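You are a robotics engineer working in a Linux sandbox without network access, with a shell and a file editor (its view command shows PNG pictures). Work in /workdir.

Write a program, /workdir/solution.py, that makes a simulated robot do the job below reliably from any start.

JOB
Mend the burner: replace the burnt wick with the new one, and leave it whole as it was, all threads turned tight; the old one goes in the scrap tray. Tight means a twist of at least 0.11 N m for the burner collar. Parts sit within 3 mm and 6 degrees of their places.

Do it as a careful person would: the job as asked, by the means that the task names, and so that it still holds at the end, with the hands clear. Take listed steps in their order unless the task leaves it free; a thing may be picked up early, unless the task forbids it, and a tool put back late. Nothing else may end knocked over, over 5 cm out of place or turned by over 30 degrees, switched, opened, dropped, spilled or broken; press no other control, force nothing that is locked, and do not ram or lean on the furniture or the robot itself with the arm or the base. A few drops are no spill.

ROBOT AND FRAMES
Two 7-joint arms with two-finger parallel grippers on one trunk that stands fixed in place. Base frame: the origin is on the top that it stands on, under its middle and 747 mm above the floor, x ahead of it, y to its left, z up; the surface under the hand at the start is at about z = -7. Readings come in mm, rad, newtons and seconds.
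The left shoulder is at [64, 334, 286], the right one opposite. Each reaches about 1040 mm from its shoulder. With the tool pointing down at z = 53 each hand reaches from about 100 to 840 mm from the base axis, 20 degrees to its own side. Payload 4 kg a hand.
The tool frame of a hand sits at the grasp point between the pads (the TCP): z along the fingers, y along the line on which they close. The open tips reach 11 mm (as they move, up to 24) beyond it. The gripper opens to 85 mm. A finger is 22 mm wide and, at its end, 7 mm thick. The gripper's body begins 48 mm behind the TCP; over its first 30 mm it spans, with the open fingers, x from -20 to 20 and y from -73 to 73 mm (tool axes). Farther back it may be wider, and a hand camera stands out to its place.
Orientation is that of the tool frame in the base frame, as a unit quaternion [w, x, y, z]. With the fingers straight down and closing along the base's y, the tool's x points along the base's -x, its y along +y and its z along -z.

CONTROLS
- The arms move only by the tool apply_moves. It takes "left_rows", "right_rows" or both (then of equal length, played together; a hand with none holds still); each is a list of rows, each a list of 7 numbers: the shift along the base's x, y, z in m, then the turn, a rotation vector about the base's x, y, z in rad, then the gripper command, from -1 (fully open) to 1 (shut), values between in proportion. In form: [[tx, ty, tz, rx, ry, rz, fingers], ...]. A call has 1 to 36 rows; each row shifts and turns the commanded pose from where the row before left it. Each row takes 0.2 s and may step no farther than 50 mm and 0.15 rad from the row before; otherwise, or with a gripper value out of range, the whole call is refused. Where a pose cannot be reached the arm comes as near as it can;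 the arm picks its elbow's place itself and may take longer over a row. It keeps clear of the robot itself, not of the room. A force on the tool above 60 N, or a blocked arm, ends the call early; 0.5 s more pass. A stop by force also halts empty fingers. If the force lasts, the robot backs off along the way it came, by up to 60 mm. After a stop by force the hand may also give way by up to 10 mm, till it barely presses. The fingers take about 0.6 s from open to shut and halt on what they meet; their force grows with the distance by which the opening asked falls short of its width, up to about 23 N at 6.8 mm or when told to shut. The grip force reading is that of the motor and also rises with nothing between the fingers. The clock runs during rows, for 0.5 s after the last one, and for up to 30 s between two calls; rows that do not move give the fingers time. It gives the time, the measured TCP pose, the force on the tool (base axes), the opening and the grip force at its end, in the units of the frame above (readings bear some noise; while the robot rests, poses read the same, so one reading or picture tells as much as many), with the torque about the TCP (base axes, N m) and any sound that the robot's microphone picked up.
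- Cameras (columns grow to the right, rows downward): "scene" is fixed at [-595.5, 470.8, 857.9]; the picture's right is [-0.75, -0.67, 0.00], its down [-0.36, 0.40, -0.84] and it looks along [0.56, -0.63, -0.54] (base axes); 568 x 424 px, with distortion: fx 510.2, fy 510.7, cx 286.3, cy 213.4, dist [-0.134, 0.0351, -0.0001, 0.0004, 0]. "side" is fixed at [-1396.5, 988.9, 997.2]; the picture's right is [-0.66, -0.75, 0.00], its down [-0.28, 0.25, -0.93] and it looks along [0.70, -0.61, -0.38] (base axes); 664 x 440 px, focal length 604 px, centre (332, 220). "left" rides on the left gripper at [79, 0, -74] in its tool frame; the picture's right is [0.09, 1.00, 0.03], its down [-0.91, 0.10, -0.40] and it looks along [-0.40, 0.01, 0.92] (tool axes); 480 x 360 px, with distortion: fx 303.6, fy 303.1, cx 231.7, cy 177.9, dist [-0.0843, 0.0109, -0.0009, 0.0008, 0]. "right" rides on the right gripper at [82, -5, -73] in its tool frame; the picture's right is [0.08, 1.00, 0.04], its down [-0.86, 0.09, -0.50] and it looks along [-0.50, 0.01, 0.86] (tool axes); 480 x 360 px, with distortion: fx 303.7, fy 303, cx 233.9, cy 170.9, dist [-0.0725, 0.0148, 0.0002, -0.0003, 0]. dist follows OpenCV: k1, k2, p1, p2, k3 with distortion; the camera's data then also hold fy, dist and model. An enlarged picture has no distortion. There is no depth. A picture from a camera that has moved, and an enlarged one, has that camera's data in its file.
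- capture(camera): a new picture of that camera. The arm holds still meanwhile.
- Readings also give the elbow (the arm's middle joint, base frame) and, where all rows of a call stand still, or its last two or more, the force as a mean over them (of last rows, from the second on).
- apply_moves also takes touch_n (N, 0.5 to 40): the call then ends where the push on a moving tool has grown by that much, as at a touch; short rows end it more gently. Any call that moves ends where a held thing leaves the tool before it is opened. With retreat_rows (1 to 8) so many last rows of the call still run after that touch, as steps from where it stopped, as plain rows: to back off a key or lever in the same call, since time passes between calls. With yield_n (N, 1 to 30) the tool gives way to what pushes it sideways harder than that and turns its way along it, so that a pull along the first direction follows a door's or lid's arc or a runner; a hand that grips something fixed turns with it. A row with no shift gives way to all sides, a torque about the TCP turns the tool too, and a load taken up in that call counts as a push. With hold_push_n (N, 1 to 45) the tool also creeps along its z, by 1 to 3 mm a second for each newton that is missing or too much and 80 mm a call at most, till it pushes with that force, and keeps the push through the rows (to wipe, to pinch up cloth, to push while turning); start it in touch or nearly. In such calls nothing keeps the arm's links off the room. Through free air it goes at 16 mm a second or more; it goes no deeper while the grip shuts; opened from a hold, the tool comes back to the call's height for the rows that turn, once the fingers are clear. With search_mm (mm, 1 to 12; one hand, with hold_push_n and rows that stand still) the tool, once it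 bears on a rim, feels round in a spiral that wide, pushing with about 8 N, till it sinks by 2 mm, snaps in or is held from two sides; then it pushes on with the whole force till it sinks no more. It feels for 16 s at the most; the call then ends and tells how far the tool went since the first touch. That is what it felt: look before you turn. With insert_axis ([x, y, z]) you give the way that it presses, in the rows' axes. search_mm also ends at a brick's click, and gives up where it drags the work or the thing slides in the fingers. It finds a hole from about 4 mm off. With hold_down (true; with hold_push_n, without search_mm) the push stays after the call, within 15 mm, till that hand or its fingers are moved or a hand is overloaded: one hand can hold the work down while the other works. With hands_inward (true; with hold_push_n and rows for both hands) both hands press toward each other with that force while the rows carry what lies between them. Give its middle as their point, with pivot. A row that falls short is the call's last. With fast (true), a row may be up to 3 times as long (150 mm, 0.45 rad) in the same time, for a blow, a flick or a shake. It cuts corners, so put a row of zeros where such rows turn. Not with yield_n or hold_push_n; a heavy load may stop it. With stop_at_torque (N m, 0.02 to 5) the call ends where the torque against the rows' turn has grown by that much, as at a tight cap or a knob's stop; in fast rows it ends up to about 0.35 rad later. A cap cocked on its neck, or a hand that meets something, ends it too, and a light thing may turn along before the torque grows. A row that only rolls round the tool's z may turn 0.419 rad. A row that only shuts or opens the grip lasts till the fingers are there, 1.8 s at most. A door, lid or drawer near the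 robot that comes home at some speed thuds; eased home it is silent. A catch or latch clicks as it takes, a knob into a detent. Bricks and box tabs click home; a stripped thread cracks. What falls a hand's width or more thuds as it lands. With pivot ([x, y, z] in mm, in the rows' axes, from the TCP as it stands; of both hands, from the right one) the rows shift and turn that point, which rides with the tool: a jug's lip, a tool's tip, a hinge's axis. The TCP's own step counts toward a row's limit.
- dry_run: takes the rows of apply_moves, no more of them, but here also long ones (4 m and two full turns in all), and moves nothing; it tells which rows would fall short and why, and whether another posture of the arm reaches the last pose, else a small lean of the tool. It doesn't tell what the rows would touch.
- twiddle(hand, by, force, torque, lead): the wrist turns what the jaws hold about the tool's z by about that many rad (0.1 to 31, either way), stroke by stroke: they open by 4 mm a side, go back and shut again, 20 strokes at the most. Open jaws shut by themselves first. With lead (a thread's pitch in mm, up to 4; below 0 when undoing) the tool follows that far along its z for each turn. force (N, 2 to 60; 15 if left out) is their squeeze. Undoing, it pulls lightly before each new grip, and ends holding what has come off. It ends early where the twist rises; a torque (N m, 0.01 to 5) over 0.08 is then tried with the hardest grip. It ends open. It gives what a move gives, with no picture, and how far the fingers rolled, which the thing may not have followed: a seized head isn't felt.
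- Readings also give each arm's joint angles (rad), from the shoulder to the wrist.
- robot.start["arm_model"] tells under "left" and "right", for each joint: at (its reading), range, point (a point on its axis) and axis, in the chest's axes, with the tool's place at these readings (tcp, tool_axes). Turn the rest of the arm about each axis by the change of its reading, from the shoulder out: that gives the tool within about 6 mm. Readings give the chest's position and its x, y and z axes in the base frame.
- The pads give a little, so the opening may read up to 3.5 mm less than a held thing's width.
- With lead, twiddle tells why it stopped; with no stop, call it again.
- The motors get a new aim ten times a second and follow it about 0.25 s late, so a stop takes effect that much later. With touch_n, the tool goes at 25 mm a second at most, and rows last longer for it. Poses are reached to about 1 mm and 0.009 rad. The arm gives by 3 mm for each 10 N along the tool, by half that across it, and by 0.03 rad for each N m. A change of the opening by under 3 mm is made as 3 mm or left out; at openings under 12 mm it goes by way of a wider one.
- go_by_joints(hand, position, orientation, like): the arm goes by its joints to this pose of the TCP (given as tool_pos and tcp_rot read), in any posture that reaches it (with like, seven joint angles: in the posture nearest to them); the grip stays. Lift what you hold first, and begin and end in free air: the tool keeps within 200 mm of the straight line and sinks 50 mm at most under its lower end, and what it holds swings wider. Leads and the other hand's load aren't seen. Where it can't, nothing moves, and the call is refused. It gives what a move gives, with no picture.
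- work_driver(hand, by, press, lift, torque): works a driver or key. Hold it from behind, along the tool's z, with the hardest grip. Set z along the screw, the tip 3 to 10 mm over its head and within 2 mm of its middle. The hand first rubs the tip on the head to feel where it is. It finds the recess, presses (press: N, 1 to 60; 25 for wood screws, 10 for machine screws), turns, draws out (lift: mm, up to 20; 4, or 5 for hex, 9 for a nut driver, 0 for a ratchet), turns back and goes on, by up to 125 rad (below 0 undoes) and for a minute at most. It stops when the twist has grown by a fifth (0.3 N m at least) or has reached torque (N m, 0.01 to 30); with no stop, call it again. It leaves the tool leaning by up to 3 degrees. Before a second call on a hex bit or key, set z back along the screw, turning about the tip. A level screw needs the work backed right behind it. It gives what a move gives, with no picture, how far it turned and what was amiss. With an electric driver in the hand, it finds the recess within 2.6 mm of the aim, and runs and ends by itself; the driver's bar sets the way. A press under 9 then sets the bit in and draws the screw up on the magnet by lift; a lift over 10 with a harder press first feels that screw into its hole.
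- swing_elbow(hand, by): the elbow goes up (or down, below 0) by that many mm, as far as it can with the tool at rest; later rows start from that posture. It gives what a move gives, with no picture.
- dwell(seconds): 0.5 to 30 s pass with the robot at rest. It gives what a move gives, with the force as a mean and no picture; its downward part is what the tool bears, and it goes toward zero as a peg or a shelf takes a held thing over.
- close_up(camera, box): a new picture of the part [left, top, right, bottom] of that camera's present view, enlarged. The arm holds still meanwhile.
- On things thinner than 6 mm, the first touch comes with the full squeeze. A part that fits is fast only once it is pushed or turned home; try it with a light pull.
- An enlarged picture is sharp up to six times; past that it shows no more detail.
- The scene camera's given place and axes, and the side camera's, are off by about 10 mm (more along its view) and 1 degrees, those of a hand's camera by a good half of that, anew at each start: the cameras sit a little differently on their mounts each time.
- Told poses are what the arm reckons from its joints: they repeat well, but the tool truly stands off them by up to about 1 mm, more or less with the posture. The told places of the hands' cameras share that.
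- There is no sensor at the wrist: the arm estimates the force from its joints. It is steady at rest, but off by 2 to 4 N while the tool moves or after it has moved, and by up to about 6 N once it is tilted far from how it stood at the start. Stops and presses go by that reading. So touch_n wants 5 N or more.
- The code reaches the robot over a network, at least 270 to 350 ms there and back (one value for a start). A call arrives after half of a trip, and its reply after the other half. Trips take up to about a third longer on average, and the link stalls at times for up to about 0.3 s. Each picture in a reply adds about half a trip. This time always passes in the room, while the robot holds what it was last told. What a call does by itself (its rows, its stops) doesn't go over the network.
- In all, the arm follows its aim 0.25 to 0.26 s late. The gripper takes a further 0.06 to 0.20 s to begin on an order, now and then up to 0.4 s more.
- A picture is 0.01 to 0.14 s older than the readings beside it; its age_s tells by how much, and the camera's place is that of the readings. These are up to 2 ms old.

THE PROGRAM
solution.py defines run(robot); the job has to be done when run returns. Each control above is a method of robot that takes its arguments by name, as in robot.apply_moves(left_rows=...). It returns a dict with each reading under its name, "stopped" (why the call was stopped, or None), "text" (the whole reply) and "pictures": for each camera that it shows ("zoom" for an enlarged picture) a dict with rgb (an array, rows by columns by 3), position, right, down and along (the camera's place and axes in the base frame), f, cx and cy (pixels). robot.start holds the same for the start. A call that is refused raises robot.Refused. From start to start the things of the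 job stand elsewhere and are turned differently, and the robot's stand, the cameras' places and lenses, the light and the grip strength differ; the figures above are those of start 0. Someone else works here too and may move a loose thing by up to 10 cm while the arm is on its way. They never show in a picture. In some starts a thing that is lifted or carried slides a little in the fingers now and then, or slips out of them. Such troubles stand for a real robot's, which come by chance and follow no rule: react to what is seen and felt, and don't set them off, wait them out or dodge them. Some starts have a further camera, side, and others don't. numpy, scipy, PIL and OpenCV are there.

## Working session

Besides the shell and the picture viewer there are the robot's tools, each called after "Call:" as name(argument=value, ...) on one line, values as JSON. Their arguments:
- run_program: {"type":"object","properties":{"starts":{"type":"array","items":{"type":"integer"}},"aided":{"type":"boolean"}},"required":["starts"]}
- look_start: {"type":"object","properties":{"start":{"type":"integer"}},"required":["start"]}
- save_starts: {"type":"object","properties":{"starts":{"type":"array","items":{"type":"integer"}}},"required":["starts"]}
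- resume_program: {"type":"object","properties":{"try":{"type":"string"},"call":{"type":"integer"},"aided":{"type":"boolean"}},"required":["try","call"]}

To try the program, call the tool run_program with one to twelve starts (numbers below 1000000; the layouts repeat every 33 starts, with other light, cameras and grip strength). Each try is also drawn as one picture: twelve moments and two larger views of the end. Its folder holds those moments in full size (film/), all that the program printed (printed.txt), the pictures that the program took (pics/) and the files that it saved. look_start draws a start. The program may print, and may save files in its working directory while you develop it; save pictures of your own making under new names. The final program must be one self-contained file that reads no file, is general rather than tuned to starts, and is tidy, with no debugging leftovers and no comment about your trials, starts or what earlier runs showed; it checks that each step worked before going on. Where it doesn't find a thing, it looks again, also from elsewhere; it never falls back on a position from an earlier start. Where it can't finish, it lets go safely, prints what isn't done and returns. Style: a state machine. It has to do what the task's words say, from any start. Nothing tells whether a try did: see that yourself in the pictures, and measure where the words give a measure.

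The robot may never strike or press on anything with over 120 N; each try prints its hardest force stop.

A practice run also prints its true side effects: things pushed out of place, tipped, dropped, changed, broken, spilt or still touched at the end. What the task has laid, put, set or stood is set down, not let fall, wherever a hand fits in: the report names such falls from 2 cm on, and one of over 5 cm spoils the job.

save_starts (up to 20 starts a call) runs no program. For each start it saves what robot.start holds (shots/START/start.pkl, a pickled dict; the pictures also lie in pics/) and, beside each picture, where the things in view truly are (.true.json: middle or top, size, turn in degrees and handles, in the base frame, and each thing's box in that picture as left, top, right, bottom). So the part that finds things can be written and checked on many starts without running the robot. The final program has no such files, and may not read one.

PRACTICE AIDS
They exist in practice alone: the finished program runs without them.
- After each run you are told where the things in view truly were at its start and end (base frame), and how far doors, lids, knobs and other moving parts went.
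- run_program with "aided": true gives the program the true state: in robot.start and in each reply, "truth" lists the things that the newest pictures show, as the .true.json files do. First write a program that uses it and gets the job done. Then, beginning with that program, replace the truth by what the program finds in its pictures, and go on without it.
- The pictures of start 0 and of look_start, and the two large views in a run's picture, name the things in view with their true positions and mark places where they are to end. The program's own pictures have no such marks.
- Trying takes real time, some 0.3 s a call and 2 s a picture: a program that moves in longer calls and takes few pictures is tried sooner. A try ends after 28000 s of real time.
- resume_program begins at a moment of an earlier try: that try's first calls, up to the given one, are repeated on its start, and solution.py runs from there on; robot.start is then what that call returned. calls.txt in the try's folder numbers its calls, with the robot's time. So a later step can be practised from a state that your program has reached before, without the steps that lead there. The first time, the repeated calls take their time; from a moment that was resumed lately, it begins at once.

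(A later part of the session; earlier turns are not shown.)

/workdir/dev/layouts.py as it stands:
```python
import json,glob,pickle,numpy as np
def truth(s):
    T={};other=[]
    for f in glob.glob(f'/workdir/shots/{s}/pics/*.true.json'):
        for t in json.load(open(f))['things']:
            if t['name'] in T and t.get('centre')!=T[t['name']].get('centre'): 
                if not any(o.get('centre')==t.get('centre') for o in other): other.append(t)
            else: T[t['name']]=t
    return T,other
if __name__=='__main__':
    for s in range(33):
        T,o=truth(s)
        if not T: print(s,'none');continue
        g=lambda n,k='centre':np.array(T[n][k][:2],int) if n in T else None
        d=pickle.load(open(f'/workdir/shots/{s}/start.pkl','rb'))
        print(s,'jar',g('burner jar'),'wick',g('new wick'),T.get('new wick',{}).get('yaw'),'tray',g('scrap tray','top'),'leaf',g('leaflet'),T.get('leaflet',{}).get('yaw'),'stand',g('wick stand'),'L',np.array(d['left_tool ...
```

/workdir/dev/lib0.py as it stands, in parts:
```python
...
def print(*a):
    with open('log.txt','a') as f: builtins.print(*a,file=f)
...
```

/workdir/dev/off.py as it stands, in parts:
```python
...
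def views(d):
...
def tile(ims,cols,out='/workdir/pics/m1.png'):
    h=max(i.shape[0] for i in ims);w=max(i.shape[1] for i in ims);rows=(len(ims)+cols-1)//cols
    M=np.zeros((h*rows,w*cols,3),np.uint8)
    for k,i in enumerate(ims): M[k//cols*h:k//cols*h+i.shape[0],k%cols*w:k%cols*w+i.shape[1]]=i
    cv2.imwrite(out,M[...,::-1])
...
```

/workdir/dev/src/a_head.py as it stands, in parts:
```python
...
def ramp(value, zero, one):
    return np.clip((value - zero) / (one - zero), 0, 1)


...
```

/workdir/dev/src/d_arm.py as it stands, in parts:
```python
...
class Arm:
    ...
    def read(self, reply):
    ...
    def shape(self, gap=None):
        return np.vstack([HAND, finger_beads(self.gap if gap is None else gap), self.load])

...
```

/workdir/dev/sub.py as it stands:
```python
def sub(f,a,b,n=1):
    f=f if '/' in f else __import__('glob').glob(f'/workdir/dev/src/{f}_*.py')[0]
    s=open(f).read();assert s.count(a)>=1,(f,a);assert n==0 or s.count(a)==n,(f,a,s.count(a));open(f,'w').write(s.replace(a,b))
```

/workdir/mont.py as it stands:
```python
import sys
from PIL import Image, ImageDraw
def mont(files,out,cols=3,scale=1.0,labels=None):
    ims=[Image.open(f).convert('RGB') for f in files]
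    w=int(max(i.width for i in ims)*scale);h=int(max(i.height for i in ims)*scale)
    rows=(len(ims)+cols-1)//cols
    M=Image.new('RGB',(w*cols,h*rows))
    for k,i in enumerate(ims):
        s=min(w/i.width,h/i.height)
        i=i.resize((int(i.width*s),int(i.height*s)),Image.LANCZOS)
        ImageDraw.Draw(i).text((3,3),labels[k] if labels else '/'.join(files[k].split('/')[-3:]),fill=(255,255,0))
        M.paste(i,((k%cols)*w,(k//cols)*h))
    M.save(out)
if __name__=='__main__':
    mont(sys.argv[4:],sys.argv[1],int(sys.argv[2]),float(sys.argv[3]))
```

```bash
cd /workdir && cat dev/src/e_view.py dev/src/f_solid.py
```

```text
# ---------------------------------------------------------------- pictures

class View:
    """An undistorted picture of a hand's camera."""

    def __init__(self, picture, arm):
        self.f, self.centre = picture["f"], np.array([picture["cx"], picture["cy"]])
        self.rgb = np.ascontiguousarray(picture["rgb"], np.uint8)
        self.size = np.array(self.rgb.shape[1::-1])
        if picture.get("dist") is not None:
            lens = self.matrix() * [[1, 1, 1], [1, picture["fy"] / self.f, 1], [1, 1, 1]]
            maps = cv2.initUndistortRectifyMap(lens, np.array(picture["dist"], float), None, self.matrix(),
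                                               tuple(self.size.tolist()), cv2.CV_32FC1)
            self.rgb = cv2.remap(self.rgb, *maps, cv2.INTER_CUBIC, borderMode=cv2.BORDER_REPLICATE)
        self.told_pos = np.array(picture["position"], float)
        self.told_axes = rot(rotvec(np.column_stack([picture["right"], picture["down"], picture["along"]])))
        self.tcp, self.tool, self.gap = arm.pos, arm.tool, arm.gap
        self.known = {}
        self.correct(arm.mount)

    def correct(self, mount):
        """Allow for how the camera truly sits: a shift and a turn in its own axes."""
        self.pos = self.told_pos + self.told_axes @ mount[:3]
        self.axes = self.told_axes @ rot(mount[3:])

    def matrix(self):
        return np.array([[self.f, 0, self.centre[0]], [0, self.f, self.centre[1]], [0, 0, 1.0]])

    def project(self, points):
        local = (points - self.pos) @ self.axes
        return self.f * local[..., :2] / np.maximum(local[..., 2:], 1.0) + self.centre

    def rays(self, pixels):
        flat = (pixels - self.centre) / self.f
        return flat @ self.axes[:, :2].T + self.axes[:, 2]

    def at_height(self, pixels, z):
        rays = self.rays(pixels)
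        return self.pos + rays * ((z - self.pos[2]) / np.minimum(rays[..., 2], -0.05))[..., None]

    def covered(self, spheres):
        """The pixels that the spheres hide."""
        mask = np.zeros(self.rgb.shape[:2], np.uint8)
        local = (spheres[:, :3] - self.pos) @ self.axes
        for pixel, place, radius in zip(self.project(spheres[:, :3]), local, spheres[:, 3]):
            if place[2] > 1.3 * radius and place[2] > 0.5 * norm(place):
                size = self.f * radius * norm(place) / place[2] ** 2
                cv2.circle(mask, tuple(np.round(pixel).astype(int).tolist()), int(size), 1, -1)
        return mask > 0

    def holds(self, points, border=3):
        pixels = self.project(points)
        return ((pixels >= border) & (pixels < self.size - 1 - border)).all(-1)

    def behind_hand(self, points, margin=1.5):
        """Which points the fingers and the gripper's body hide."""
        out, tip = self.gap / 2, tip_reach(self.gap)
        boxes = np.array([[[-11, out, tip - 40], [11, out + 7, tip]], [[-11, out, tip - 58], [11, out + 14, tip - 6]],
                          [[-18, out + 4, -70], [18, out + 30, tip - 42]], [[-20, -1, -110], [20, 66, -52]]])
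        boxes = np.concatenate([boxes, np.sort(boxes * [1, -1, 1], axis=1)]) + [[-margin], [margin]]
        eye = (self.pos - self.tcp) @ self.tool
        way = (points - self.pos) @ self.tool + 1e-9
        ends = (boxes - eye) / way[..., None, None, :]
        enter, leave = ends.min(-2).max(-1), ends.max(-2).min(-1)
        return ((enter < leave) & (enter < 1) & (leave > 0)).any(-1)

    def sees(self, points, solids=()):
        seen = self.holds(points) & ~self.behind_hand(points)
        for solid in solids:
            seen &= ~solid.hides(points, self.pos)
        return seen

    def fingers(self):
        """The pixels that the hand may hide."""
        coarse = np.stack(np.meshgrid(*(np.arange(2, n, 4) for n in self.size)), -1)
        mask = self.behind_hand(self.pos + 500 * self.rays(coarse), margin=4).astype(np.uint8)
        return cv2.resize(mask, tuple(self.size.tolist()), interpolation=cv2.INTER_NEAREST) > 0

    def sample(self, image, points):
        pixels = np.clip(self.project(points) + 0.5, 0, self.size - 1).astype(int)
        return image[pixels[..., 1], pixels[..., 0]]

    def tint(self, name, per_mm):
        """How much each pixel has of a colour, from 0 to 1. Light and dark are meant against what lies close by."""
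        key = name, 2 * int(9 * per_mm) + 1
            r, g, b = np.log(cv2.GaussianBlur(self.rgb.astype(np.float32), (0, 0), 0.6) + 5).transpose(2, 0, 1)
            window = np.ones((key[1], key[1]), np.uint8)
            if name == "rust":
                image = ramp(r - g, 0.3, 0.5) * ramp(g - b, 0.08, 0.25)
            elif name == "red":
                image = ramp(r - g - 0.8 * np.maximum(g - b, 0), 0.25, 0.45)
            elif name == "brass":
                image = ramp(g - b, 0.35, 0.6) * ramp(r - g, 0.7, 0.5)
            elif name == "light":
                image = ramp(cv2.morphologyEx(b, cv2.MORPH_TOPHAT, window), 0.08, 0.35) * ramp(np.abs(r - b), 0.6, 0.4)
            else:
                image = ramp(cv2.morphologyEx((r + g) / 2, cv2.MORPH_BLACKHAT, window), 0.1, 0.4)
            image[[0, -1]] = image[:, [0, -1]] = 0
            self.known[key] = image

    def slopes(self, blur):
        """The slopes of brightness and two colour differences, and how steep a real edge is at least."""
        level = max(0, round(2 * np.log2(max(blur, 0.1) / 0.8)))
        if level not in self.known:
            tone = np.sqrt(self.rgb + np.float32(12)) @ np.float32([[.33, .9, .3], [.34, -.9, .3], [.33, 0, -.6]])
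            gy, gx = np.gradient(cv2.GaussianBlur(tone, (0, 0), 0.8 * 2 ** (level / 2)), axis=(0, 1))
            grain = np.sqrt(np.percentile((gx ** 2 + gy ** 2)[::3, ::3].sum(2), 30))
            self.known[level] = gx, gy, 2.5 * grain + 0.01 / 2 ** (level / 2)
        return self.known[level]

    def directions(self, blur):
        """For each pixel a complex number: its angle is twice the edge normal's, its size near 1 on a clear edge."""
        gx, gy, noise = self.slopes(blur / 2)
        both = np.dstack([(gx ** 2 - gy ** 2).sum(2), 2 * (gx * gy).sum(2)])
        both /= (gx ** 2 + gy ** 2).sum(2, keepdims=True) + 2 * noise ** 2
        field = cv2.GaussianBlur(both, (0, 0), blur) @ np.complex64([1, 1j])
        field[[0, -1]] = field[:, [0, -1]] = field[self.fingers()] = 0
        return field


def stereo_points(view, others):
    """Points on the edges in a view, matched in views from beside it by sweeping level planes."""
    def detail(rgb):
        grey = np.sqrt(rgb.astype(np.float32).mean(2) + 8)
        return cv2.GaussianBlur(grey, (0, 0), 0.8) - cv2.GaussianBlur(grey, (0, 0), 2.5)

    def window(image):
        return cv2.blur(image, (7, 7))

    mine, theirs = detail(view.rgb), [detail(other.rgb) for other in others]
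    energy = window(mine * mine)
    baseline = max(norm(other.pos - view.pos) for other in others)
    inverse = np.arange(1e-6, 1 / max(view.pos[2] - 350, 130), 0.7 / (view.f * baseline))
    to_ray = view.axes @ np.linalg.inv(view.matrix())
    match = np.zeros((len(inverse), *mine.shape), np.float32)
    for k, w in enumerate(inverse):
        for other, image in zip(others, theirs):
            homography = other.matrix() @ other.axes.T @ (np.eye(3) - w * np.outer(view.pos - other.pos, UP)) @ to_ray
            warped = cv2.warpPerspective(image, homography, mine.shape[::-1],
                                         flags=cv2.INTER_LINEAR | cv2.WARP_INVERSE_MAP)
            match[k] += window(mine * warped) / (energy + window(warped * warped) + 2e-4)
    slope = np.hypot(*np.gradient(mine))
    rows, cols = np.nonzero((match.max(0) > 0.85) & (slope > np.maximum(0.02, window(slope))) & ~view.fingers())
    scores = match[:, rows, cols]
    best = np.clip(scores.argmax(0), 1, len(inverse) - 2)
    before, peak, after = (scores[best + k, np.arange(len(best))] for k in (-1, 0, 1))
    rival = np.where(np.abs(np.arange(len(inverse))[:, None] - best) > 4, scores, 0).max(0)
    level = best + np.clip(0.5 * (after - before) / np.maximum(2 * peak - before - after, 1e-6), -0.5, 0.5)
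    found = np.column_stack([cols, rows, level])[peak - rival > 0.15]
    found = found[cKDTree(found).query_ball_point(found, 6, return_length=True) >= 14]
    return view.at_height(found[:, :2], view.pos[2] - 1 / np.interp(found[:, 2], np.arange(len(inverse)), inverse))


# ---------------------------------------------------------------- the burner's parts

# Each part is made of tubes (foot, top, radius, bore, chamfer), as they stand in a burner of nominal size.
WICK = {"rod": (11.8, 61.2, 3.5, 0, 0.8), "plug": (61.2, 70.0, 5.5, 0, 0.8), "flange": (70.0, 71.6, 11.3, 0, 0),
        "sleeve": (71.6, 90.7, 6.25, 0, 1.0), "tip": (90.7, 98.0, 3.5, 0, 1.0)}
TUBES = {
    "jar": {"body": (0.0, 54.0, 29.6, 0, 2.2), "step": (54.0, 59.6, 22.4, 0, 0), "neck": (59.6, 70.0, 12.0, 6.25, 0)},
    "old wick": WICK,
    "new wick": WICK,
    "collar": {"nut": (60.6, 75.0, 16.2, 6.75, 0)},
    "guard": {"wall": (54.0, 97.0, 24.45, 23.25, 0)},
    "cap": {"hood": (75.0, 103.2, 9.3, 0, 0), "knob": (103.2, 120.4, 6.65, 0, 2.0)},
}
TINTS = {"jar": {}, "old wick": {"rod": "dark", "tip": "dark"}, "new wick": {"rod": "light", "tip": "light"},
         "collar": {"nut": "brass"}, "guard": {"wall": "rust"}, "cap": {"hood": "brass", "knob": "dark"}}


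class Solid:
    """Parts that share an axis, placed in the room. The origin is where the jar's foot is, or would be."""

    def __init__(self, parts, origin, scale=1.0, frame=np.eye(3)):
        self.parts, self.origin, self.scale, self.frame = tuple(parts), np.array(origin, float), scale, frame
        self.tubes = {name: tube for part in parts for name, tube in TUBES[part].items()}
        self.foot = min(tube[0] for tube in self.tubes.values())
        self.top = max(tube[1] for tube in self.tubes.values())
        self.radius = scale * max(tube[2] for tube in self.tubes.values())
        self.axis = frame[:, 2]
        self.middle = self.at((self.foot + self.top) / 2)

    def at(self, height):
        return self.origin + self.axis * height * self.scale

    def place(self, local):
        return self.origin + self.scale * local @ self.frame.T

    def local(self, points):
        return (points - self.origin) @ self.frame / self.scale

    def made_of(self, *parts):
        return Solid(parts, self.origin, self.scale, self.frame)

    def moved(self, shift, turn=np.eye(3), about=None, growth=1.0):
        about = self.middle if about is None else about
        return Solid(self.parts, about + shift + growth * turn @ (self.origin - about),
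                     self.scale * growth, turn @ self.frame)

    def changed(self, change):
        """The change is a shift, a turn and a growth, seven numbers in all."""
        return self.moved(change[:3], rot(change[3:6]), growth=1 + change[6])

    def spheres(self):
        return np.vstack([beads(self.at(min(a + r / 2, (a + b) / 2)), self.at(max(b - r / 2, (a + b) / 2)),
                                r * self.scale, int((b - a) / max(r, 8)) + 1) for a, b, r, _, _ in self.tubes.values()])

    def hides(self, points, eye):
        start = self.local(points)
        way = self.local(eye) - start
        way[:, 2] += 1e-9
        nearest = -(start * way)[:, :2].sum(1) / ((way[:, :2] ** 2).sum(1) + 1e-9)
        blocks = [(a + c, b - c, r, bore) for a, b, r, bore, c in self.tubes.values()]
        blocks += [(a, b, r - c, bore) for a, b, r, bore, c in self.tubes.values() if c]
        a, b, r, bore = np.array(blocks).T[..., None]
        ends = np.clip((np.array([a + 0.1, b - 0.1]) - start[:, 2]) / way[:, 2], 0, 1)
        enter, leave = ends.min(0), ends.max(0)
        spans = np.array([enter, leave, np.clip(nearest, enter, leave)])
        off_axis = np.hypot(start[:, 0] + spans * way[:, 0], start[:, 1] + spans * way[:, 1])
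        return ((leave > enter) & (off_axis[2] < r - 0.1) & (off_axis[:2].max(0) > bore + 0.1)).any(0)

    def outline(self, view, spacing):
        """Points (in the solid's frame) on the edges that face the view, and their normals in the picture."""
        eye = self.local(view.pos)
        points, tangents = [], []
        for a, b, r, bore, c in self.tubes.values():
            rings = [(r, a + c), (r, b - c)] + [(bore, a), (bore, b)] * (bore > 0) + [(r - c, b)] * (c > 0.8)
            for radius, z in rings:
                angle = np.linspace(0, 2 * np.pi, int(2 * np.pi * radius / spacing) + 1, endpoint=False) + z
                points.append(np.column_stack([radius * np.cos(angle), radius * np.sin(angle), z + 0 * angle]))
                tangents.append(np.column_stack([-np.sin(angle), np.cos(angle), 0 * angle]))
            if norm(eye[:2]) > r:
                count = int((b - a) / spacing * norm(unit(eye - UP * b)[:2]))
                for side in (-1, 1):
                    edge = r * heading(azimuth_of(eye) + side * np.arccos(r / norm(eye[:2])))
                    points.append(edge + np.linspace(a + c, b - c, count + 2)[1:-1, None] * UP)
                    tangents.append(np.tile(UP, (count, 1)))
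        points, tangents = np.vstack(points), np.vstack(tangents)
        seen = ~self.hides(self.place(points), view.pos)
        points, tangents = points[seen], tangents[seen]
        along = unit(view.project(self.place(points + 0.1 * tangents)) - view.project(self.place(points)))
        return points, along[:, ::-1] * [1, -1]

    def skin(self, view):
        """For each telling colour, points (in the solid's frame) that have it and face the view."""
        ring = np.array([heading(angle) for angle in np.arange(20) * np.pi / 10])
        patches = []
        for tube, tint in (pair for part in self.parts for pair in TINTS[part].items()):
            a, b, r, bore, _ = self.tubes[tube]
            levels = np.linspace(a, b, 9)[1:-1]
            faces = [(ring * r + UP * z, ring) for z in levels]
            if r - bore < 2:
                faces += [(ring * bore + UP * z, -ring) for z in levels]
            else:
                faces += [(ring * (r + bore) / 2 + UP * z, ring * 0 + UP * side) for z, side in ((a, -1), (b, 1))]
            local, outward = np.concatenate(faces, axis=1)
            facing = (outward * unit(self.local(view.pos) - local)).sum(1) * ~self.hides(self.place(local), view.pos)
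            if facing.max() > 0:
                patches.append((tint, local[facing > 0.7 * facing.max()]))
        return patches


# ---------------------------------------------------------------- fitting parts to pictures

Matches = collections.namedtuple("Matches", "local normals pixels sure sought")


def freedom(shifts=(), turns=(), growth=0.0):
    """The changes that a fit may make, each about as large as it is expected to be."""
    rows = [[*v, 0, 0, 0, 0] for v in shifts] + [[0, 0, 0, *v, 0] for v in turns]
    return np.array(rows + [[0] * 6 + [growth]] * (growth > 0), float)


def match_edges(view, solid, reach, others=()):
    """For points on the solid's outline, the picture's likeliest edge within so many mm."""
    per_mm = view.f / norm(solid.middle - view.pos)
    span = max(reach * per_mm, 1.6)
    local, normals = solid.outline(view, max(0.7, 2 / per_mm))
    seen = view.sees(solid.place(local), others)
    local, normals = local[seen], normals[seen]
    if not seen.any():
        return Matches(local, normals, normals, np.zeros(0), len(seen))
    pixels = view.project(solid.place(local))
    offsets = np.linspace(-1.25 * span, 1.25 * span, 21)
    places = (pixels[:, None] + normals[:, None] * offsets[:, None]).astype(np.float32)
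    gx, gy, noise = view.slopes(span / 5)
    gx, gy = (cv2.remap(g, places, None, cv2.INTER_CUBIC) for g in (gx, gy))
    nx, ny = normals.T[:, :, None, None]
    edge = np.sqrt(np.maximum(((gx * nx + gy * ny) ** 2 - 2 * (gx * ny - gy * nx) ** 2).sum(2), 0))
    before, here, after = edge[:, :-2], edge[:, 1:-1], edge[:, 2:]
    sure = np.where((here > before) & (here >= after), here ** 2 / (here ** 2 + noise ** 2), 0)
    best = np.arange(len(local)), (sure * here ** 0.3 * np.exp(-(offsets[1:-1] / span) ** 2)).argmax(1)
    part = 0.5 * (after - before)[best] / np.maximum((2 * here - before - after)[best], 1e-9)
    found = offsets[1:-1][best[1]] + np.clip(part, -0.5, 0.5) * span / 8
    return Matches(local, normals / span, pixels + normals * found[:, None], sure[best], len(seen))


def misses(view, solid, matches):
    """How far the matched edges lie from the outline, as a share of the reach."""
    return ((view.project(solid.place(matches.local)) - matches.pixels) * matches.normals).sum(1)


def settle(errors, x, weights, rounds=3):
    """Robust least squares; each unknown is expected to lie within about 1 of zero."""
    for _ in range(rounds):
        now = errors(x)
        slopes = np.array([(errors(x + 1e-3 * way) - now) / 1e-3 for way in np.eye(len(x))])
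        trust = weights / (1 + (now / 0.45) ** 2) ** 2
        x = x - np.linalg.solve((slopes * trust) @ slopes.T + np.eye(len(x)), (slopes * trust) @ now + x)
    return x


def fit(solid, views, free, reaches=(3, 2, 1.2, 0.8, 0.6), others=(), in_view=0.3):
    """Bring the solid onto its edges in the views, and give the share of its outline that they bear out.

    That share counts for less if less of the outline is in view than expected.
    """
    x = np.zeros(len(free))
    for reach in reaches:
        matches = [match_edges(view, solid.changed(x @ free), reach, others) for view in views]
        sure = np.concatenate([m.sure for m in matches])
        if len(sure) < 10:
            return solid, 0.0

        def errors(trial):
            moved = solid.changed(trial @ free)
            return np.concatenate([misses(view, moved, m) for view, m in zip(views, matches)])

        x = settle(errors, x, 2 * sure)
    count = max(len(sure), in_view * sum(m.sought for m in matches))
    return solid.changed(x @ free), sure @ np.exp(-(errors(x) / 0.7) ** 2) / count


def tinted(view, solid, others=()):
    """How well the view shows the solid's colours where they belong, from 0 to 1."""
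    per_mm, marks = view.f / norm(solid.middle - view.pos), []
    for tint, local in solid.skin(view):
        points = solid.place(local)
        points = points[view.sees(points, others)]
        if len(points):
            marks.append(view.sample(view.tint(tint, per_mm), points).mean())
    return np.mean(marks) if marks else 0.5


def search(view, shapes, radius, keep=4):
    """Slide the shapes over the table, within the radius, and give the placings that suit the view best."""
    centre = shapes[0].middle
    distance = norm(centre - view.pos)
    per_mm = view.f / distance
    step = max(1.6 / per_mm, min(radius / 15, 2.5))
    field, random = view.directions(0.6 * step * per_mm), np.random.default_rng(0)
    line = np.arange(-(radius // step), radius // step + 1) * step
    shifts = np.stack(np.meshgrid(line, line, [0.0]), -1).reshape(-1, 3)
    shifts = shifts[(norm(shifts) <= radius) & view.holds(centre + shifts, -25 * per_mm)]
    tiles = np.round(shifts[:, :2] / (0.36 * distance)) @ [1, 1000]
    found = []
    for tile, shape in itertools.product(np.unique(tiles), shapes):
        tried = shifts[tiles == tile]
        there = shape.moved(tried.mean(0))
        local, normals = there.outline(view, step)
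        order = random.permutation(len(local))
        edges, wanted = shape.place(local[order]), (normals[order] @ [1, -1j]) ** 2
        skin = [(view.tint(tint, per_mm), shape.place(random.permutation(patch))) for tint, patch in there.skin(view)]
        for count, share in ((2, 0.15), (8, 0.1), (40, 0)):
            score = (view.sample(field, edges[:4 * count] + tried[:, None]) * wanted[:4 * count]).real.mean(1)
            for image, patch in skin:
                score += 0.6 / len(skin) * view.sample(image, patch[:count] + tried[:, None]).mean(1)
            best = np.argsort(-score)[:int(share * (len(tried) + 1000)) + 12]
            score, tried = score[best], tried[best]
        found += zip(score, itertools.repeat(shape), tried)
    chosen = []
    for _, shape, shift in sorted(found, key=lambda entry: -entry[0]):
        if all(norm(shape.middle + shift - c.middle) > min(12, radius / 4) or shape.axis @ c.axis < 0.7 for c in chosen):
            chosen.append(shape.moved(shift))
            if len(chosen) == keep:
                break
    return chosen


def calibrate(views, solids, scale):
    """How the camera truly sits, and where the burner stands, from its outlines as fitted in single views."""
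    matches = [match_edges(view, solid, 0.7) for view, solid in zip(views, solids)]
    sure = [m.sure * np.exp(-(misses(view, solid, m) / 0.5) ** 2) for view, solid, m in zip(views, solids, matches)]
    weights = np.concatenate([12 * s / s.sum() for s in sure])
    burner = Solid(solids[0].parts, np.mean([solid.origin for solid in solids], axis=0), scale)
    free, spread = freedom(20 * np.eye(3), growth=0.1), np.array([4, 4, 12, 0.008, 0.008, 0.008])

    def errors(x):
        moved = burner.changed(x[:4] @ free)
        for view in views:
            view.correct(x[4:] * spread)
        return np.concatenate([misses(view, moved, m) for view, m in zip(views, matches)])

    x = settle(lambda trial: errors(trial) / 100, np.zeros(10), weights * 100 ** 2, rounds=4)
    return x[4:] * spread, burner.changed(x[:4] @ free), 0.7 * np.sqrt(np.average(errors(x) ** 2, weights=weights))
```

```bash
cd /workdir && cat dev/t2.py dev/t3.py dev/o6.py && python dev/layouts.py
```

```text
def scan(room,arms,a,point,dists,azs):
    opts=list(itertools.product(dists,azs,(0,.2,-.2,.45,-.45)))
    routes=[]
    for d,az,more in opts:
        p,R=a.viewing(point,d,az,a.plumb+more)
        routes.append([(p+[d/15,0,0],R),(p,R),(p+[0,d/15,0],R)])
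    i=a.begin(routes,[abs(dists[0]-d)/60+abs(more)*6 for d,az,more in opts])
    V=[]
    for k,pose in enumerate(routes[i]):
        if k: a.move(*pose)
        V.append(a.look())
    P=stereo_points(V[1],[V[0],V[2]]);P=P[(P[:,2]>-40)&(P[:,2]<340)];W=P[::5]-30*unit(P[::5]-point);room.widen(np.c_[W,np.zeros(len(W))]);P=P[P[:,2]>room.table+10]
    P=P[np.unique(np.round(P/5),axis=0,return_index=True)[1]]
    P=P[room_between(np.c_[P,np.zeros(len(P))][:,None],np.vstack([MAST,*room.solids.values()]))>22]
    room.set_points(np.vstack([room.points,P]))
    room.seen|=V[1].shows(room.cells+UP*min(220,opts[i][0]/3),V[1].fingers())
    log('scan',point,opts[i],a.q,len(REC.calls))
def run(robot):
    room=Room();arms={n:Arm(robot,n,room) for n in('left','right')}
    for a in arms.values():
        a.grip(85); a.move(np.r_[a.pos[:2],390]) if a.pos[2]<385 else None
    def use(n):
        arms['left' if n=='right' else 'right'].park();return arms[n]
    for y in (100,-130,-360,-590):
        scan(room,arms,use('left' if y>0 else 'right'),np.array([290.,y,room.table]),(600,540,480),(np.pi/2,-np.pi/2))
    T=REC.T;AZ=np.arange(12)*np.pi/6
    def arm_for(p):
        d={n:norm((p-a.chain.foot)[:2]) for n,a in arms.items()}
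        a=use(min(d,key=lambda n:abs(d[n]-450)));return a
    for n,k in(('scrap tray','top'),('new wick','centre'),('burner jar','centre')):
        p=np.array(T[n][k]);a=arm_for(p)
        try:
            if not room.seen[norm((room.cells-p)[...,:2])<110].all(): scan(room,arms,a,p,(520,470),AZ)
            scan(room,arms,a,p,(300,360,440),AZ)
            if n=='new wick': a.look_closely(p+65*np.vstack([np.eye(3)[:2],-np.eye(3)[:2]]))
        except Setback as e: log(n,e)
    z0=T['burner jar']['foot_top_z'][0];p[2]=z0
    box=p+np.array(list(itertools.product((-32,32),(-32,32),(10,120))))
    for h,off,pitch,az0 in[(240,0,0,0),(240,0,0,2.1),(240,0,0,4.2),(145,0,0,4.2),(145,0,0,2.1),(145,0,0,0),(190,70,0,1),(190,-70,0,1),(190,0,.5,3)]:
        azs=np.arange(24)*np.pi/12
        routes=[[(p+UP*h+off*heading(z+np.pi/2)-100*pitch*heading(z),tool_down(z,pitch))] for z in azs]
        try:
            i=a.begin(routes,3*abs(wrap(azs-az0-azimuth_of(p-a.chain.foot)+2.1)));a.look_closely(box);log('cal',h,off,azs[i],a.q)
        except Setback as e: log(h,e)
    a.shift(UP*100)

def scan(room,arms,a,point,dists,azs):
    opts=list(itertools.product(dists,azs,(0,.2,-.2,.45,-.45)))
    routes=[]
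    for d,az,more in opts:
        p,R=a.viewing(point,d,az,a.plumb+more)
        routes.append([(p+[d/15,0,0],R),(p,R),(p+[0,d/15,0],R)])
    i=a.begin(routes,[abs(dists[0]-d)/60+abs(more)*6 for d,az,more in opts])
    V=[]
    for k,pose in enumerate(routes[i]):
        if k: a.move(*pose)
        V.append(a.look())
    P=stereo_points(V[1],[V[0],V[2]]);P=P[(P[:,2]>-40)&(P[:,2]<340)];W=P[::5]-30*unit(P[::5]-point);room.widen(np.c_[W,np.zeros(len(W))]);P=P[P[:,2]>room.table+10]
    P=P[np.unique(np.round(P/5),axis=0,return_index=True)[1]]
    P=P[room_between(np.c_[P,np.zeros(len(P))][:,None],np.vstack([MAST,*room.solids.values()]))>22]
    room.set_points(np.vstack([room.points,P]))
    room.seen|=V[1].shows(room.cells+UP*min(220,opts[i][0]/3),V[1].fingers())
    log('scan',point,opts[i],a.q,len(REC.calls))
def run(robot):
    room=Room();arms={n:Arm(robot,n,room) for n in('left','right')}
    T=REC.T;AZ=np.arange(24)*np.pi/12
    for a in arms.values():
        a.grip(85); a.move(np.r_[a.pos[:2],390]) if a.pos[2]<385 else None
    z0=T['burner jar']['foot_top_z'][0];room.table=z0;S=(T['snuffer cap']['foot_top_z'][1]-z0)/120.5
    a=arms['left'];b=arms['right']
    scan(room,arms,a,np.array([290.,100,0]),(600,540,480),(np.pi/2,-np.pi/2));a.park()
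    for y in(-130,-360): scan(room,arms,b,np.array([290.,y,0]),(600,540,480),(np.pi/2,-np.pi/2))
    J=lambda:np.r_[T['burner jar']['centre'][:2],z0]
    room.set_points(room.points[(room.points[:,2]>z0+45)&(norm((room.points-J())[:,:2])>55)])
    room.solids['jar']=beads(J()+30*UP,J()+100*UP,33,3)
    o=[(d,z,p) for d in(250,300) for z in AZ[16:21] for p in (-1.0,-.9,-.8)]
    i=b.begin([[b.viewing(J()+80*UP,*x)] for x in o],[(1+x[2])*10 for x in o]);log(o[i],S)
    del room.solids['jar']
    def side(z,r=26): b.look_closely(J()+UP*z+r*np.vstack([np.eye(3),-np.eye(3)]))
    def top(z,r=36): a.look_closely(J()+UP*z+r*np.vstack([np.eye(3),-np.eye(3)]))
    side(60,68);side(100);side(70)
    i=a.begin([[(J()+UP*240,tool_down(z)),(J()+UP*85,tool_down(z))] for z in AZ],[abs(np.sin(z-o[i][1]))*3 for z in AZ])
    u=heading(azimuth_of(a.chain.foot-J())-.45);p1=J()+u*85;p2=J()+u*150
    log('park',p1,p2)
    def H(p,z,**k): return a.move(p+UP*z,**k)
    H(J(),150);top(90);a.grip(35);H(J(),120.5*S+10);a.grip(0);H(J(),120.5*S+62);a.look();side(120.5*S+28,30);H(p2,120.5*S+62);H(p2,45.5*S+11);a.grip(35);H(p2,120);a.grip(75);a.look();H(p2,170)
    H(J(),150);top(80);H(J(),97*S);a.grip(50*S-4);H(J(),97*S+55);a.look();side(80);side(60,35);side(97*S+30,34);H(p1,97*S+55);H(p1,43*S+1);a.grip(75);H(p1,120);a.look();H(p1,150);H(J(),150);top(80)
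    b.park()
    rel=[0]
    def tr(tag):
        j,c=T['burner jar'],T['burner collar'];rel[0]+=(c['yaw']-j['yaw']-rel[0]+180)%360-180
        log(tag,len(REC.calls),'p',a.pos-J(),'F',a.force,'Tz',a.torque[2],'gap',a.gap,'| jar',j['centre'],j['yaw'],'col',c['foot_top_z'],c['tilt'],'rel',rel[0])
    def turn(t,F,wait=3): a.play([np.zeros(6)]*wait+[np.r_[0,0,0,0,0,t/np.ceil(abs(t)/.2)]]*int(np.ceil(abs(t)/.2)),hold_push_n=F)
    def ease(n=4): a.play([np.zeros(6)]*n,hold_push_n=1);a.aim[2]=a.pos[2]
    zg=63*S+24
    i=a.begin([[(J()+UP*140,tool_down(z))]+[(J()+UP*zg,tool_down(z+k*1.5)) for k in range(4)] for z in AZ],AZ*0,a.shape(45));R0=a.aim_tool
    a.grip(45)
    for k in range(3):
        a.move(J()+UP*(zg+k));a.grip(0)
        if k==0: turn(.4,12);tr('break');turn(-.0001,5)
        for _ in range(2): turn(2.0 if k==0 else 2.2,5);tr('undo')
        ease()
        if k<2: a.grip(45);a.roll(-4.4)
    a.shift(UP*30,step=3);tr('lift');a.look();a.shift(UP*30);a.move(a.aim,tool_down(AZ[i]+2.2));a.look()
    p3=J()+heading(azimuth_of(u)+.8)*80
    a.move(np.r_[p3[:2],a.aim[2]]);H(p3,27.5);a.grip(50);H(p3,110);a.look();H(p3,150);H(J(),150);top(80)
    q=a.q;pose=a.aim.copy(),a.aim_tool
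    room.solids['jar']=beads(J()+30*UP,J()+100*UP,33,3)
    i=b.begin([[b.viewing(J()+80*UP,*x)] for x in o],[(1+x[2])*10 for x in o]);del room.solids['jar']
    a.begin([[(J()+UP*150,tool_down(z)),(J()+UP*85,tool_down(z))] for z in AZ],[abs(np.sin(z-o[i][1]))*3 for z in AZ])
    side(80);a.grip(30);H(J(),80*S+24);a.grip(0);log('sleeve',a.gap);a.shift(UP*22,step=5);side(85);a.shift(UP*45,step=10);a.look();top(90);side(75);side(120,40);a.shift(UP*60);top(65,30);tr('wick')
exec(open('/workdir/dev/off.py').read())
A=('jar','collar','guard','cap');kind=sys.argv[1];ims=[];rows=[]
lc=lambda c:np.r_[np.log(c[0]/c[1]),np.log(c[1]/c[2]),np.log(c.mean()/100)]
for d in sorted(glob.glob('runs/018*')):
    V=views(d)
    if len(V)<12: continue
    for v in V[1:12:3]:
        T=V[-1].truth;c=v.at_height(v.centre,-5);t=time.time()
        if kind=='b': sh=[Solid(A,c,.97)];true=T['burner jar']['centre'];tb=('wall','knob');fr=freedom(10*np.eye(3)[:2],growth=.06)
        else:
            sh=[Solid(['new wick'],c,.97,rot_z(a)@rot_y(np.radians(82.3))) for a in np.arange(36)*np.pi/18];sh=[s.moved(c+9*UP-s.middle) for s in sh];true=T['new wick']['centre'];tb=('rod','sleeve');fr=freedom(10*np.eye(3)[:2],[.2*UP],.06)
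        for s in search(v,sh,650,4):
            s,u=fit(s,[v],fr,(5,4,3,2),in_view=.9);u0=u;u*=.5+.5*tinted(v,s);ok=norm((s.middle-true)[:2])<25
            rows.append((ok,u,d[-7:],s.scale,np.r_[u0,tinted(v,s)],draw(v,[s],crop=60,size=160,t=f'{u:.2f} {ok}')))
print(time.time()-t)
G=sorted([r for r in rows if r[0]],key=lambda r:r[1]);B=sorted([r for r in rows if not r[0]],key=lambda r:-r[1])
print(len(G),sorted(set(r[2] for r in G)));print('true u',np.array([r[1] for r in G]));print(np.nanpercentile([r[4] for r in G],[0,10,50,90,100],axis=0))
for r in B[:10]: print(round(r[1],2),r[2],round(r[3],2),r[4])
tile([r[-1] for r in G[:12]+G[-12:]+B[:12]],12,'/workdir/pics/m%s.png'%kind)
0 jar [  45 -189] wick [  -9 -544] 118.0 tray [193 -90] leaf [ 435 -317] -77.0 stand None L [456 -52 365] R [ 423 -462  361]
1 jar [  34 -145] wick [ 209 -226] -173.0 tray [244 -29] leaf [ 463 -185] -81.0 stand [ 261 -419] L [458 -38 365] R [ 376 -538  327]
2 jar [ 563 -587] wick [ 455 -500] -172.0 tray [ 411 -346] leaf None None stand [ 617 -710] L [455 -57 365] R [ 425 -620  306]
3 jar [ 166 -105] wick [  73 -181] 2.0 tray [182  90] leaf [501 -12] -100.0 stand [ 226 -208] L [458 -25 367] R [ 432 -454  259]
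4 jar [ 199 -562] wick [ 311 -647] 168.0 tray [ 315 -404] leaf [534 236] -78.0 stand [ 337 -867] L [459 -19 366] R [ 206 -781  286]
5 jar [ 547 -640] wick [ 458 -585] 93.0 tray [ 444 -367] leaf [ 723 -524] -45.0 stand None L [455 -63 368] R [ 417 -482  332]
6 jar [ 440 -729] wick [ 361 -555] 98.0 tray [ 412 -372] leaf None None stand None L [454 -71 369] R [ 206 -781  296]
7 jar [ 181 -129] wick [176   0] 30.0 tray [203 139] leaf [387  93] -82.0 stand None L [459 -23 367] R [ 466 -491  336]
8 jar [  67 -106] wick [273 -85] 40.0 tray [230 162] leaf [427 -69] -83.0 stand None L [452 -82 340] R [ 453 -622  309]
9 jar [ 259 -298] wick [ 144 -392] 122.0 tray [266 -14] leaf [ 500 -148] -96.0 stand [ 286 -485] L [543  -2 299] R [ 359 -514  346]
10 jar [267 -93] wick [161 -57] 82.0 tray [189 168] leaf [397 143] -74.0 stand [ 207 -268] L [458  40 373] R [ 365 -280  345]
11 jar [ 214 -378] wick [ 345 -276] -125.0 tray [ 262 -136] leaf [ 513 -178] -79.0 stand [ 251 -572] L [459  -5 366] R [ 393 -610  263]
12 jar [141  41] wick [  38 -216] -173.0 tray [ 170 -104] leaf [371  77] -87.0 stand [ 218 -253] L [427 168 312] R [ 475 -262  288]
13 none
14 jar [ 153 -207] wick [ 365 -298] 4.0 tray [272  77] leaf [497   2] -86.0 stand None L [453 -73 364] R [ 426 -620  320]
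15 jar [  91 -219] wick [ 157 -275] 60.0 tray [229 -83] leaf [ 432 -215] -88.0 stand None L [458 -34 362] R [ 476 -600  276]
16 jar [110 -51] wick [ 119 -153] -36.0 tray [213 150] leaf [ 410 -110] -97.0 stand [ 192 -246] L [537  81 341] R [ 464 -359  311]
17 jar [ 99 -36] wick [ 327 -301] 7.0 tray [238 -50] leaf [ 493 -113] -73.0 stand [ 177 -248] L [543  -8 305] R [ 440 -449  271]
18 jar [ 202 -236] wick [  11 -178] -158.0 tray [ 185 -119] leaf [ 456 -114] -98.0 stand [ 185 -455] L [459 -12 367] R [ 438 -611  270]
19 jar [ 259 -170] wick [  94 -237] -60.0 tray [217   0] leaf [520 -71] -78.0 stand None L [454 -76 362] R [ 421 -623  308]
20 jar [ 281 -193] wick [194 -63] -76.0 tray [276  76] leaf [ 488 -113] -74.0 stand None L [459 -28 366] R [ 396 -585  366]
21 jar [177 200] wick [171  69] -170.0 tray [ 107 -126] leaf None None stand None L [403 533 344] R [371  60 325]
22 jar [ 112 -105] wick [ 209 -264] 83.0 tray [253 -23] leaf [ 477 -155] -85.0 stand [ 109 -487] L [450 -88 259] R [ 437 -506  313]
23 jar [123 -51] wick [287 -69] 59.0 tray [260 103] leaf [533 -44] -67.0 stand [ 311 -299] L [365  90 358] R [ 348 -300  358]
24 jar [202 -43] wick [ 272 -155] 1.0 tray [241 133] leaf [452  15] -84.0 stand [ 206 -215] L [448 102 260] R [ 489 -306  303]
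25 jar [257 -24] wick [ 262 -184] -34.0 tray [227 110] leaf [493  24] -98.0 stand [ 269 -345] L [432 158 270] R [ 459 -289  261]
26 jar [316 -89] wick [ 251 -200] -96.0 tray [ 122 -109] leaf [458   6] -84.0 stand [ 218 -293] L [459  23 362] R [ 438 -485  304]
27 jar [236  -7] wick [152  19] -173.0 tray [197 182] leaf [451 160] -81.0 stand [ 187 -269] L [417 192 365] R [449 -94 268]
28 jar [ 266 -135] wick [ 98 -90] 93.0 tray [251  37] leaf [ 456 -237] -97.0 stand [ 243 -383] L [459 -18 371] R [ 445 -547  276]
29 jar [ 119 -190] wick [ 243 -168] -100.0 tray [227   0] leaf [ 509 -159] -87.0 stand None L [458 -37 368] R [ 518 -537  282]
30 jar [247   8] wick [152 -77] 34.0 tray [182 177] leaf [481 -49] -89.0 stand [ 269 -196] L [403 220 353] R [ 356 -121  361]
31 jar [ 197 -335] wick [ 220 -436] 42.0 tray [ 287 -143] leaf [ 571 -285] -70.0 stand [ 339 -595] L [458 -39 370] R [ 466 -575  301]
32 jar [ 272 -563] wick [ 192 -676] -43.0 tray [ 304 -413] leaf [ 543 -399] -75.0 stand [ 358 -634] L [543 -14 277] R [ 430 -635  279]
```

View /workdir/start0/pics/000_scene.png

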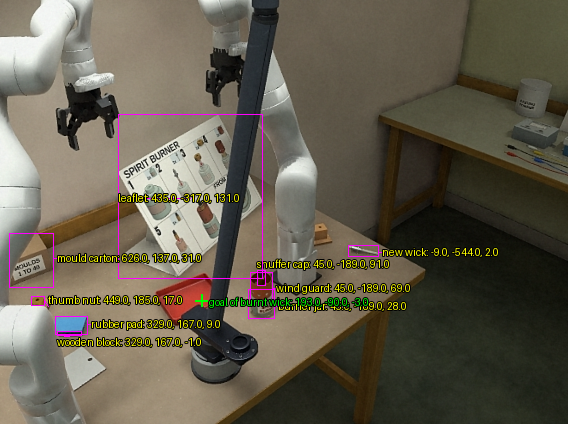

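```bash
cd /workdir && cat > /tmp/a.py <<'E'
exec(open('/workdir/dev/off.py').read())
ims=[]
for d in ('018_start0','018_start9','018_start21'):
    V=[v for v in views('runs/'+d) if v.zoomed][-9:]
    for v in V[3:6]+V[-1:]: ims.append(cv2.resize((255*(v.rgb/255)**.7).astype('uint8'),(300,225)))
tile(ims,4)
import collections
c=collections.Counter()
for s in range(33):
    n=set()
    for f in glob.glob(f'shots/{s}/pics/*.true.json'):
        j=json.load(open(f)); j=j if isinstance(j,list) else j.get('things',j)
        n|={t['name'] for t in j}
    c.update(n)
print(c)
E
python /tmp/a.py; python mont.py pics/m2.png 4 0.55 shots/{2,4,5,6,21,32,12,27}/pics/000_scene.png
```

```text
Counter({'burner jar': 32, 'snuffer cap': 32, 'scrap tray': 32, 'wind guard': 32, 'new wick': 32, 'leaflet': 29, 'wick stand': 21, 'rubber pad': 20, 'burner collar': 20, 'mould carton': 18, 'thumb nut': 14, 'burnt wick': 12, 'wooden block': 11, 'pin block': 6, 'guide pin': 5, 'cover plate': 1})
```

View /workdir/pics/m1.png

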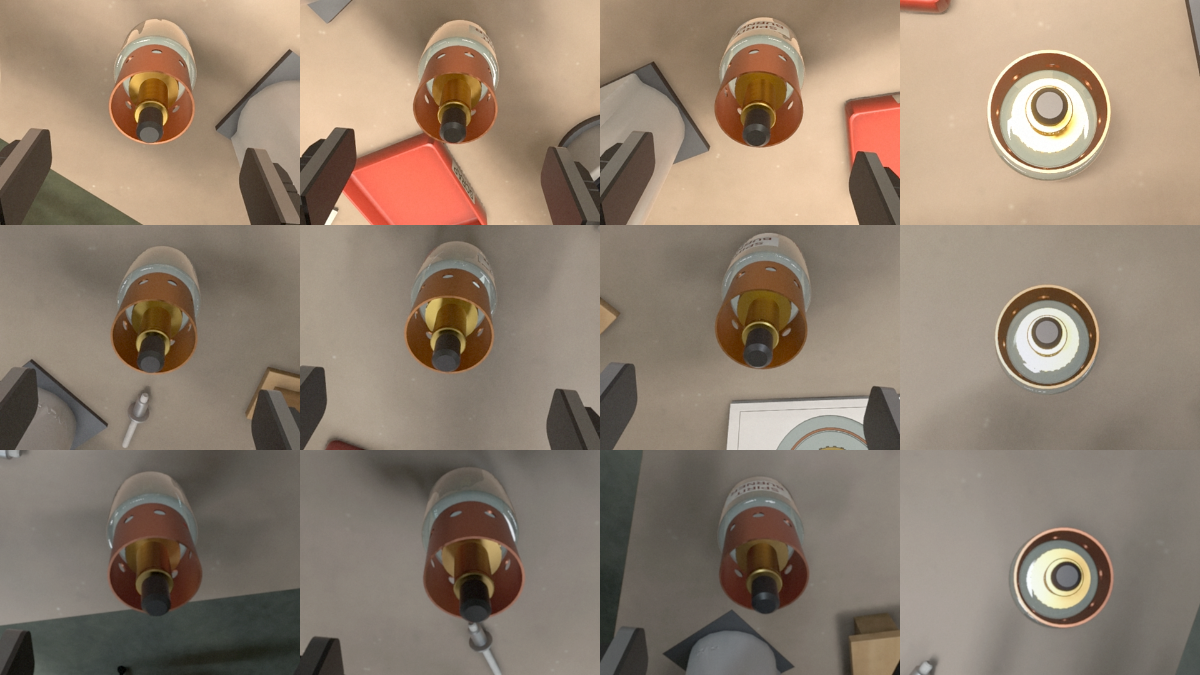

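View /workdir/pics/m2.png

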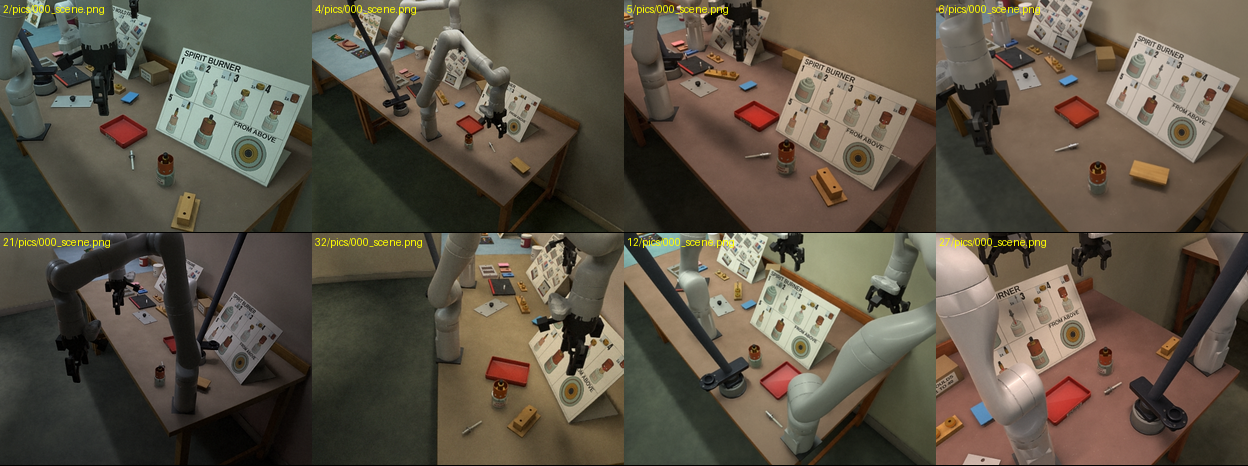

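```bash
cd /workdir && cat > /tmp/e.py <<'E'
exec(open('/workdir/dev/sub.py').read())
sub('e','''        key = name, 2 * int(9 * per_mm) + 1
''','''        key = name, round(2 * np.log2(per_mm))
''')
sub('e','''            window = np.ones((key[1], key[1]), np.uint8)
''','')
sub('e','''ramp(cv2.morphologyEx(b, cv2.MORPH_TOPHAT, window), 0.08, 0.35)''','''ramp(b - backdrop(b, 45 * per_mm), 0.08, 0.35)''')
sub('e','''ramp(cv2.morphologyEx((r + g) / 2, cv2.MORPH_BLACKHAT, window), 0.1, 0.4)''','''ramp(backdrop(r, 45 * per_mm) - r, 0.1, 0.4)''')
sub('e','''class View:
''','''def backdrop(image, width):
    """The median of a logarithmic picture over windows of this width."""
    small = cv2.resize(image, None, fx=min(15 / width, 1), fy=min(15 / width, 1), interpolation=cv2.INTER_AREA)
    return cv2.resize(cv2.medianBlur(np.uint8(45 * small + 0.5), 15) / np.float32(45), image.shape[::-1])


class View:
''')
E
python /tmp/e.py; (python dev/o6.py b > /tmp/b.txt &  python dev/o6.py w; wait; cat /tmp/b.txt)
```

```text
9.795927047729492
13 ['_start0', '_start2', '_start9', 'start12', 'start17', 'start31']
true u [0.3  0.36 0.37 0.43 0.43 0.44 0.45 0.47 0.47 0.49 0.5  0.52 0.54]
[[0.31 0.78]
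 [0.37 0.81]
 [0.48 0.94]
 [0.54 1.  ]
 [0.58 1.  ]]
0.43 _start0 0.96 [0.43 1.  ]
0.4 _start2 0.97 [0.4 1. ]
0.39 _start4 0.95 [0.39 1.  ]
0.38 start31 0.99 [0.38 1.  ]
0.38 start11 0.97 [0.39 0.96]
0.38 _start4 0.96 [0.38 1.  ]
0.37 start11 0.97 [0.38 0.97]
0.37 _start0 0.96 [0.41 0.78]
0.37 start11 0.99 [0.37 0.97]
0.37 _start9 0.98 [0.37 1.  ]
0.6584463119506836
29 ['_start0', '_start2', '_start4', '_start9', 'start11', 'start12', 'start13', 'start17', 'start21', 'start26', 'start31']
true u [0.18 0.21 0.22 0.24 0.31 0.33 0.33 0.38 0.39 0.4  0.41 0.48 0.5  0.51 0.51 0.54 0.54 0.55 0.55 0.58 0.58 0.58 0.6  0.6  0.6  0.62 0.63 0.63 0.66]
[[0.26 0.17]
 [0.32 0.43]
 [0.58 0.78]
 [0.67 0.93]
 [0.69 0.95]]
0.37 _start0 0.97 [0.46 0.63]
0.36 start12 0.94 [0.43 0.66]
0.35 start13 0.93 [0.41 0.72]
0.34 _start9 0.92 [0.39 0.71]
0.33 _start9 0.94 [0.39 0.72]
0.32 _start0 0.92 [0.4  0.63]
0.32 start26 0.99 [0.39 0.62]
0.31 start12 0.97 [0.36 0.73]
0.31 start26 1.0 [0.36 0.69]
0.29 start31 0.94 [0.36 0.63]
```

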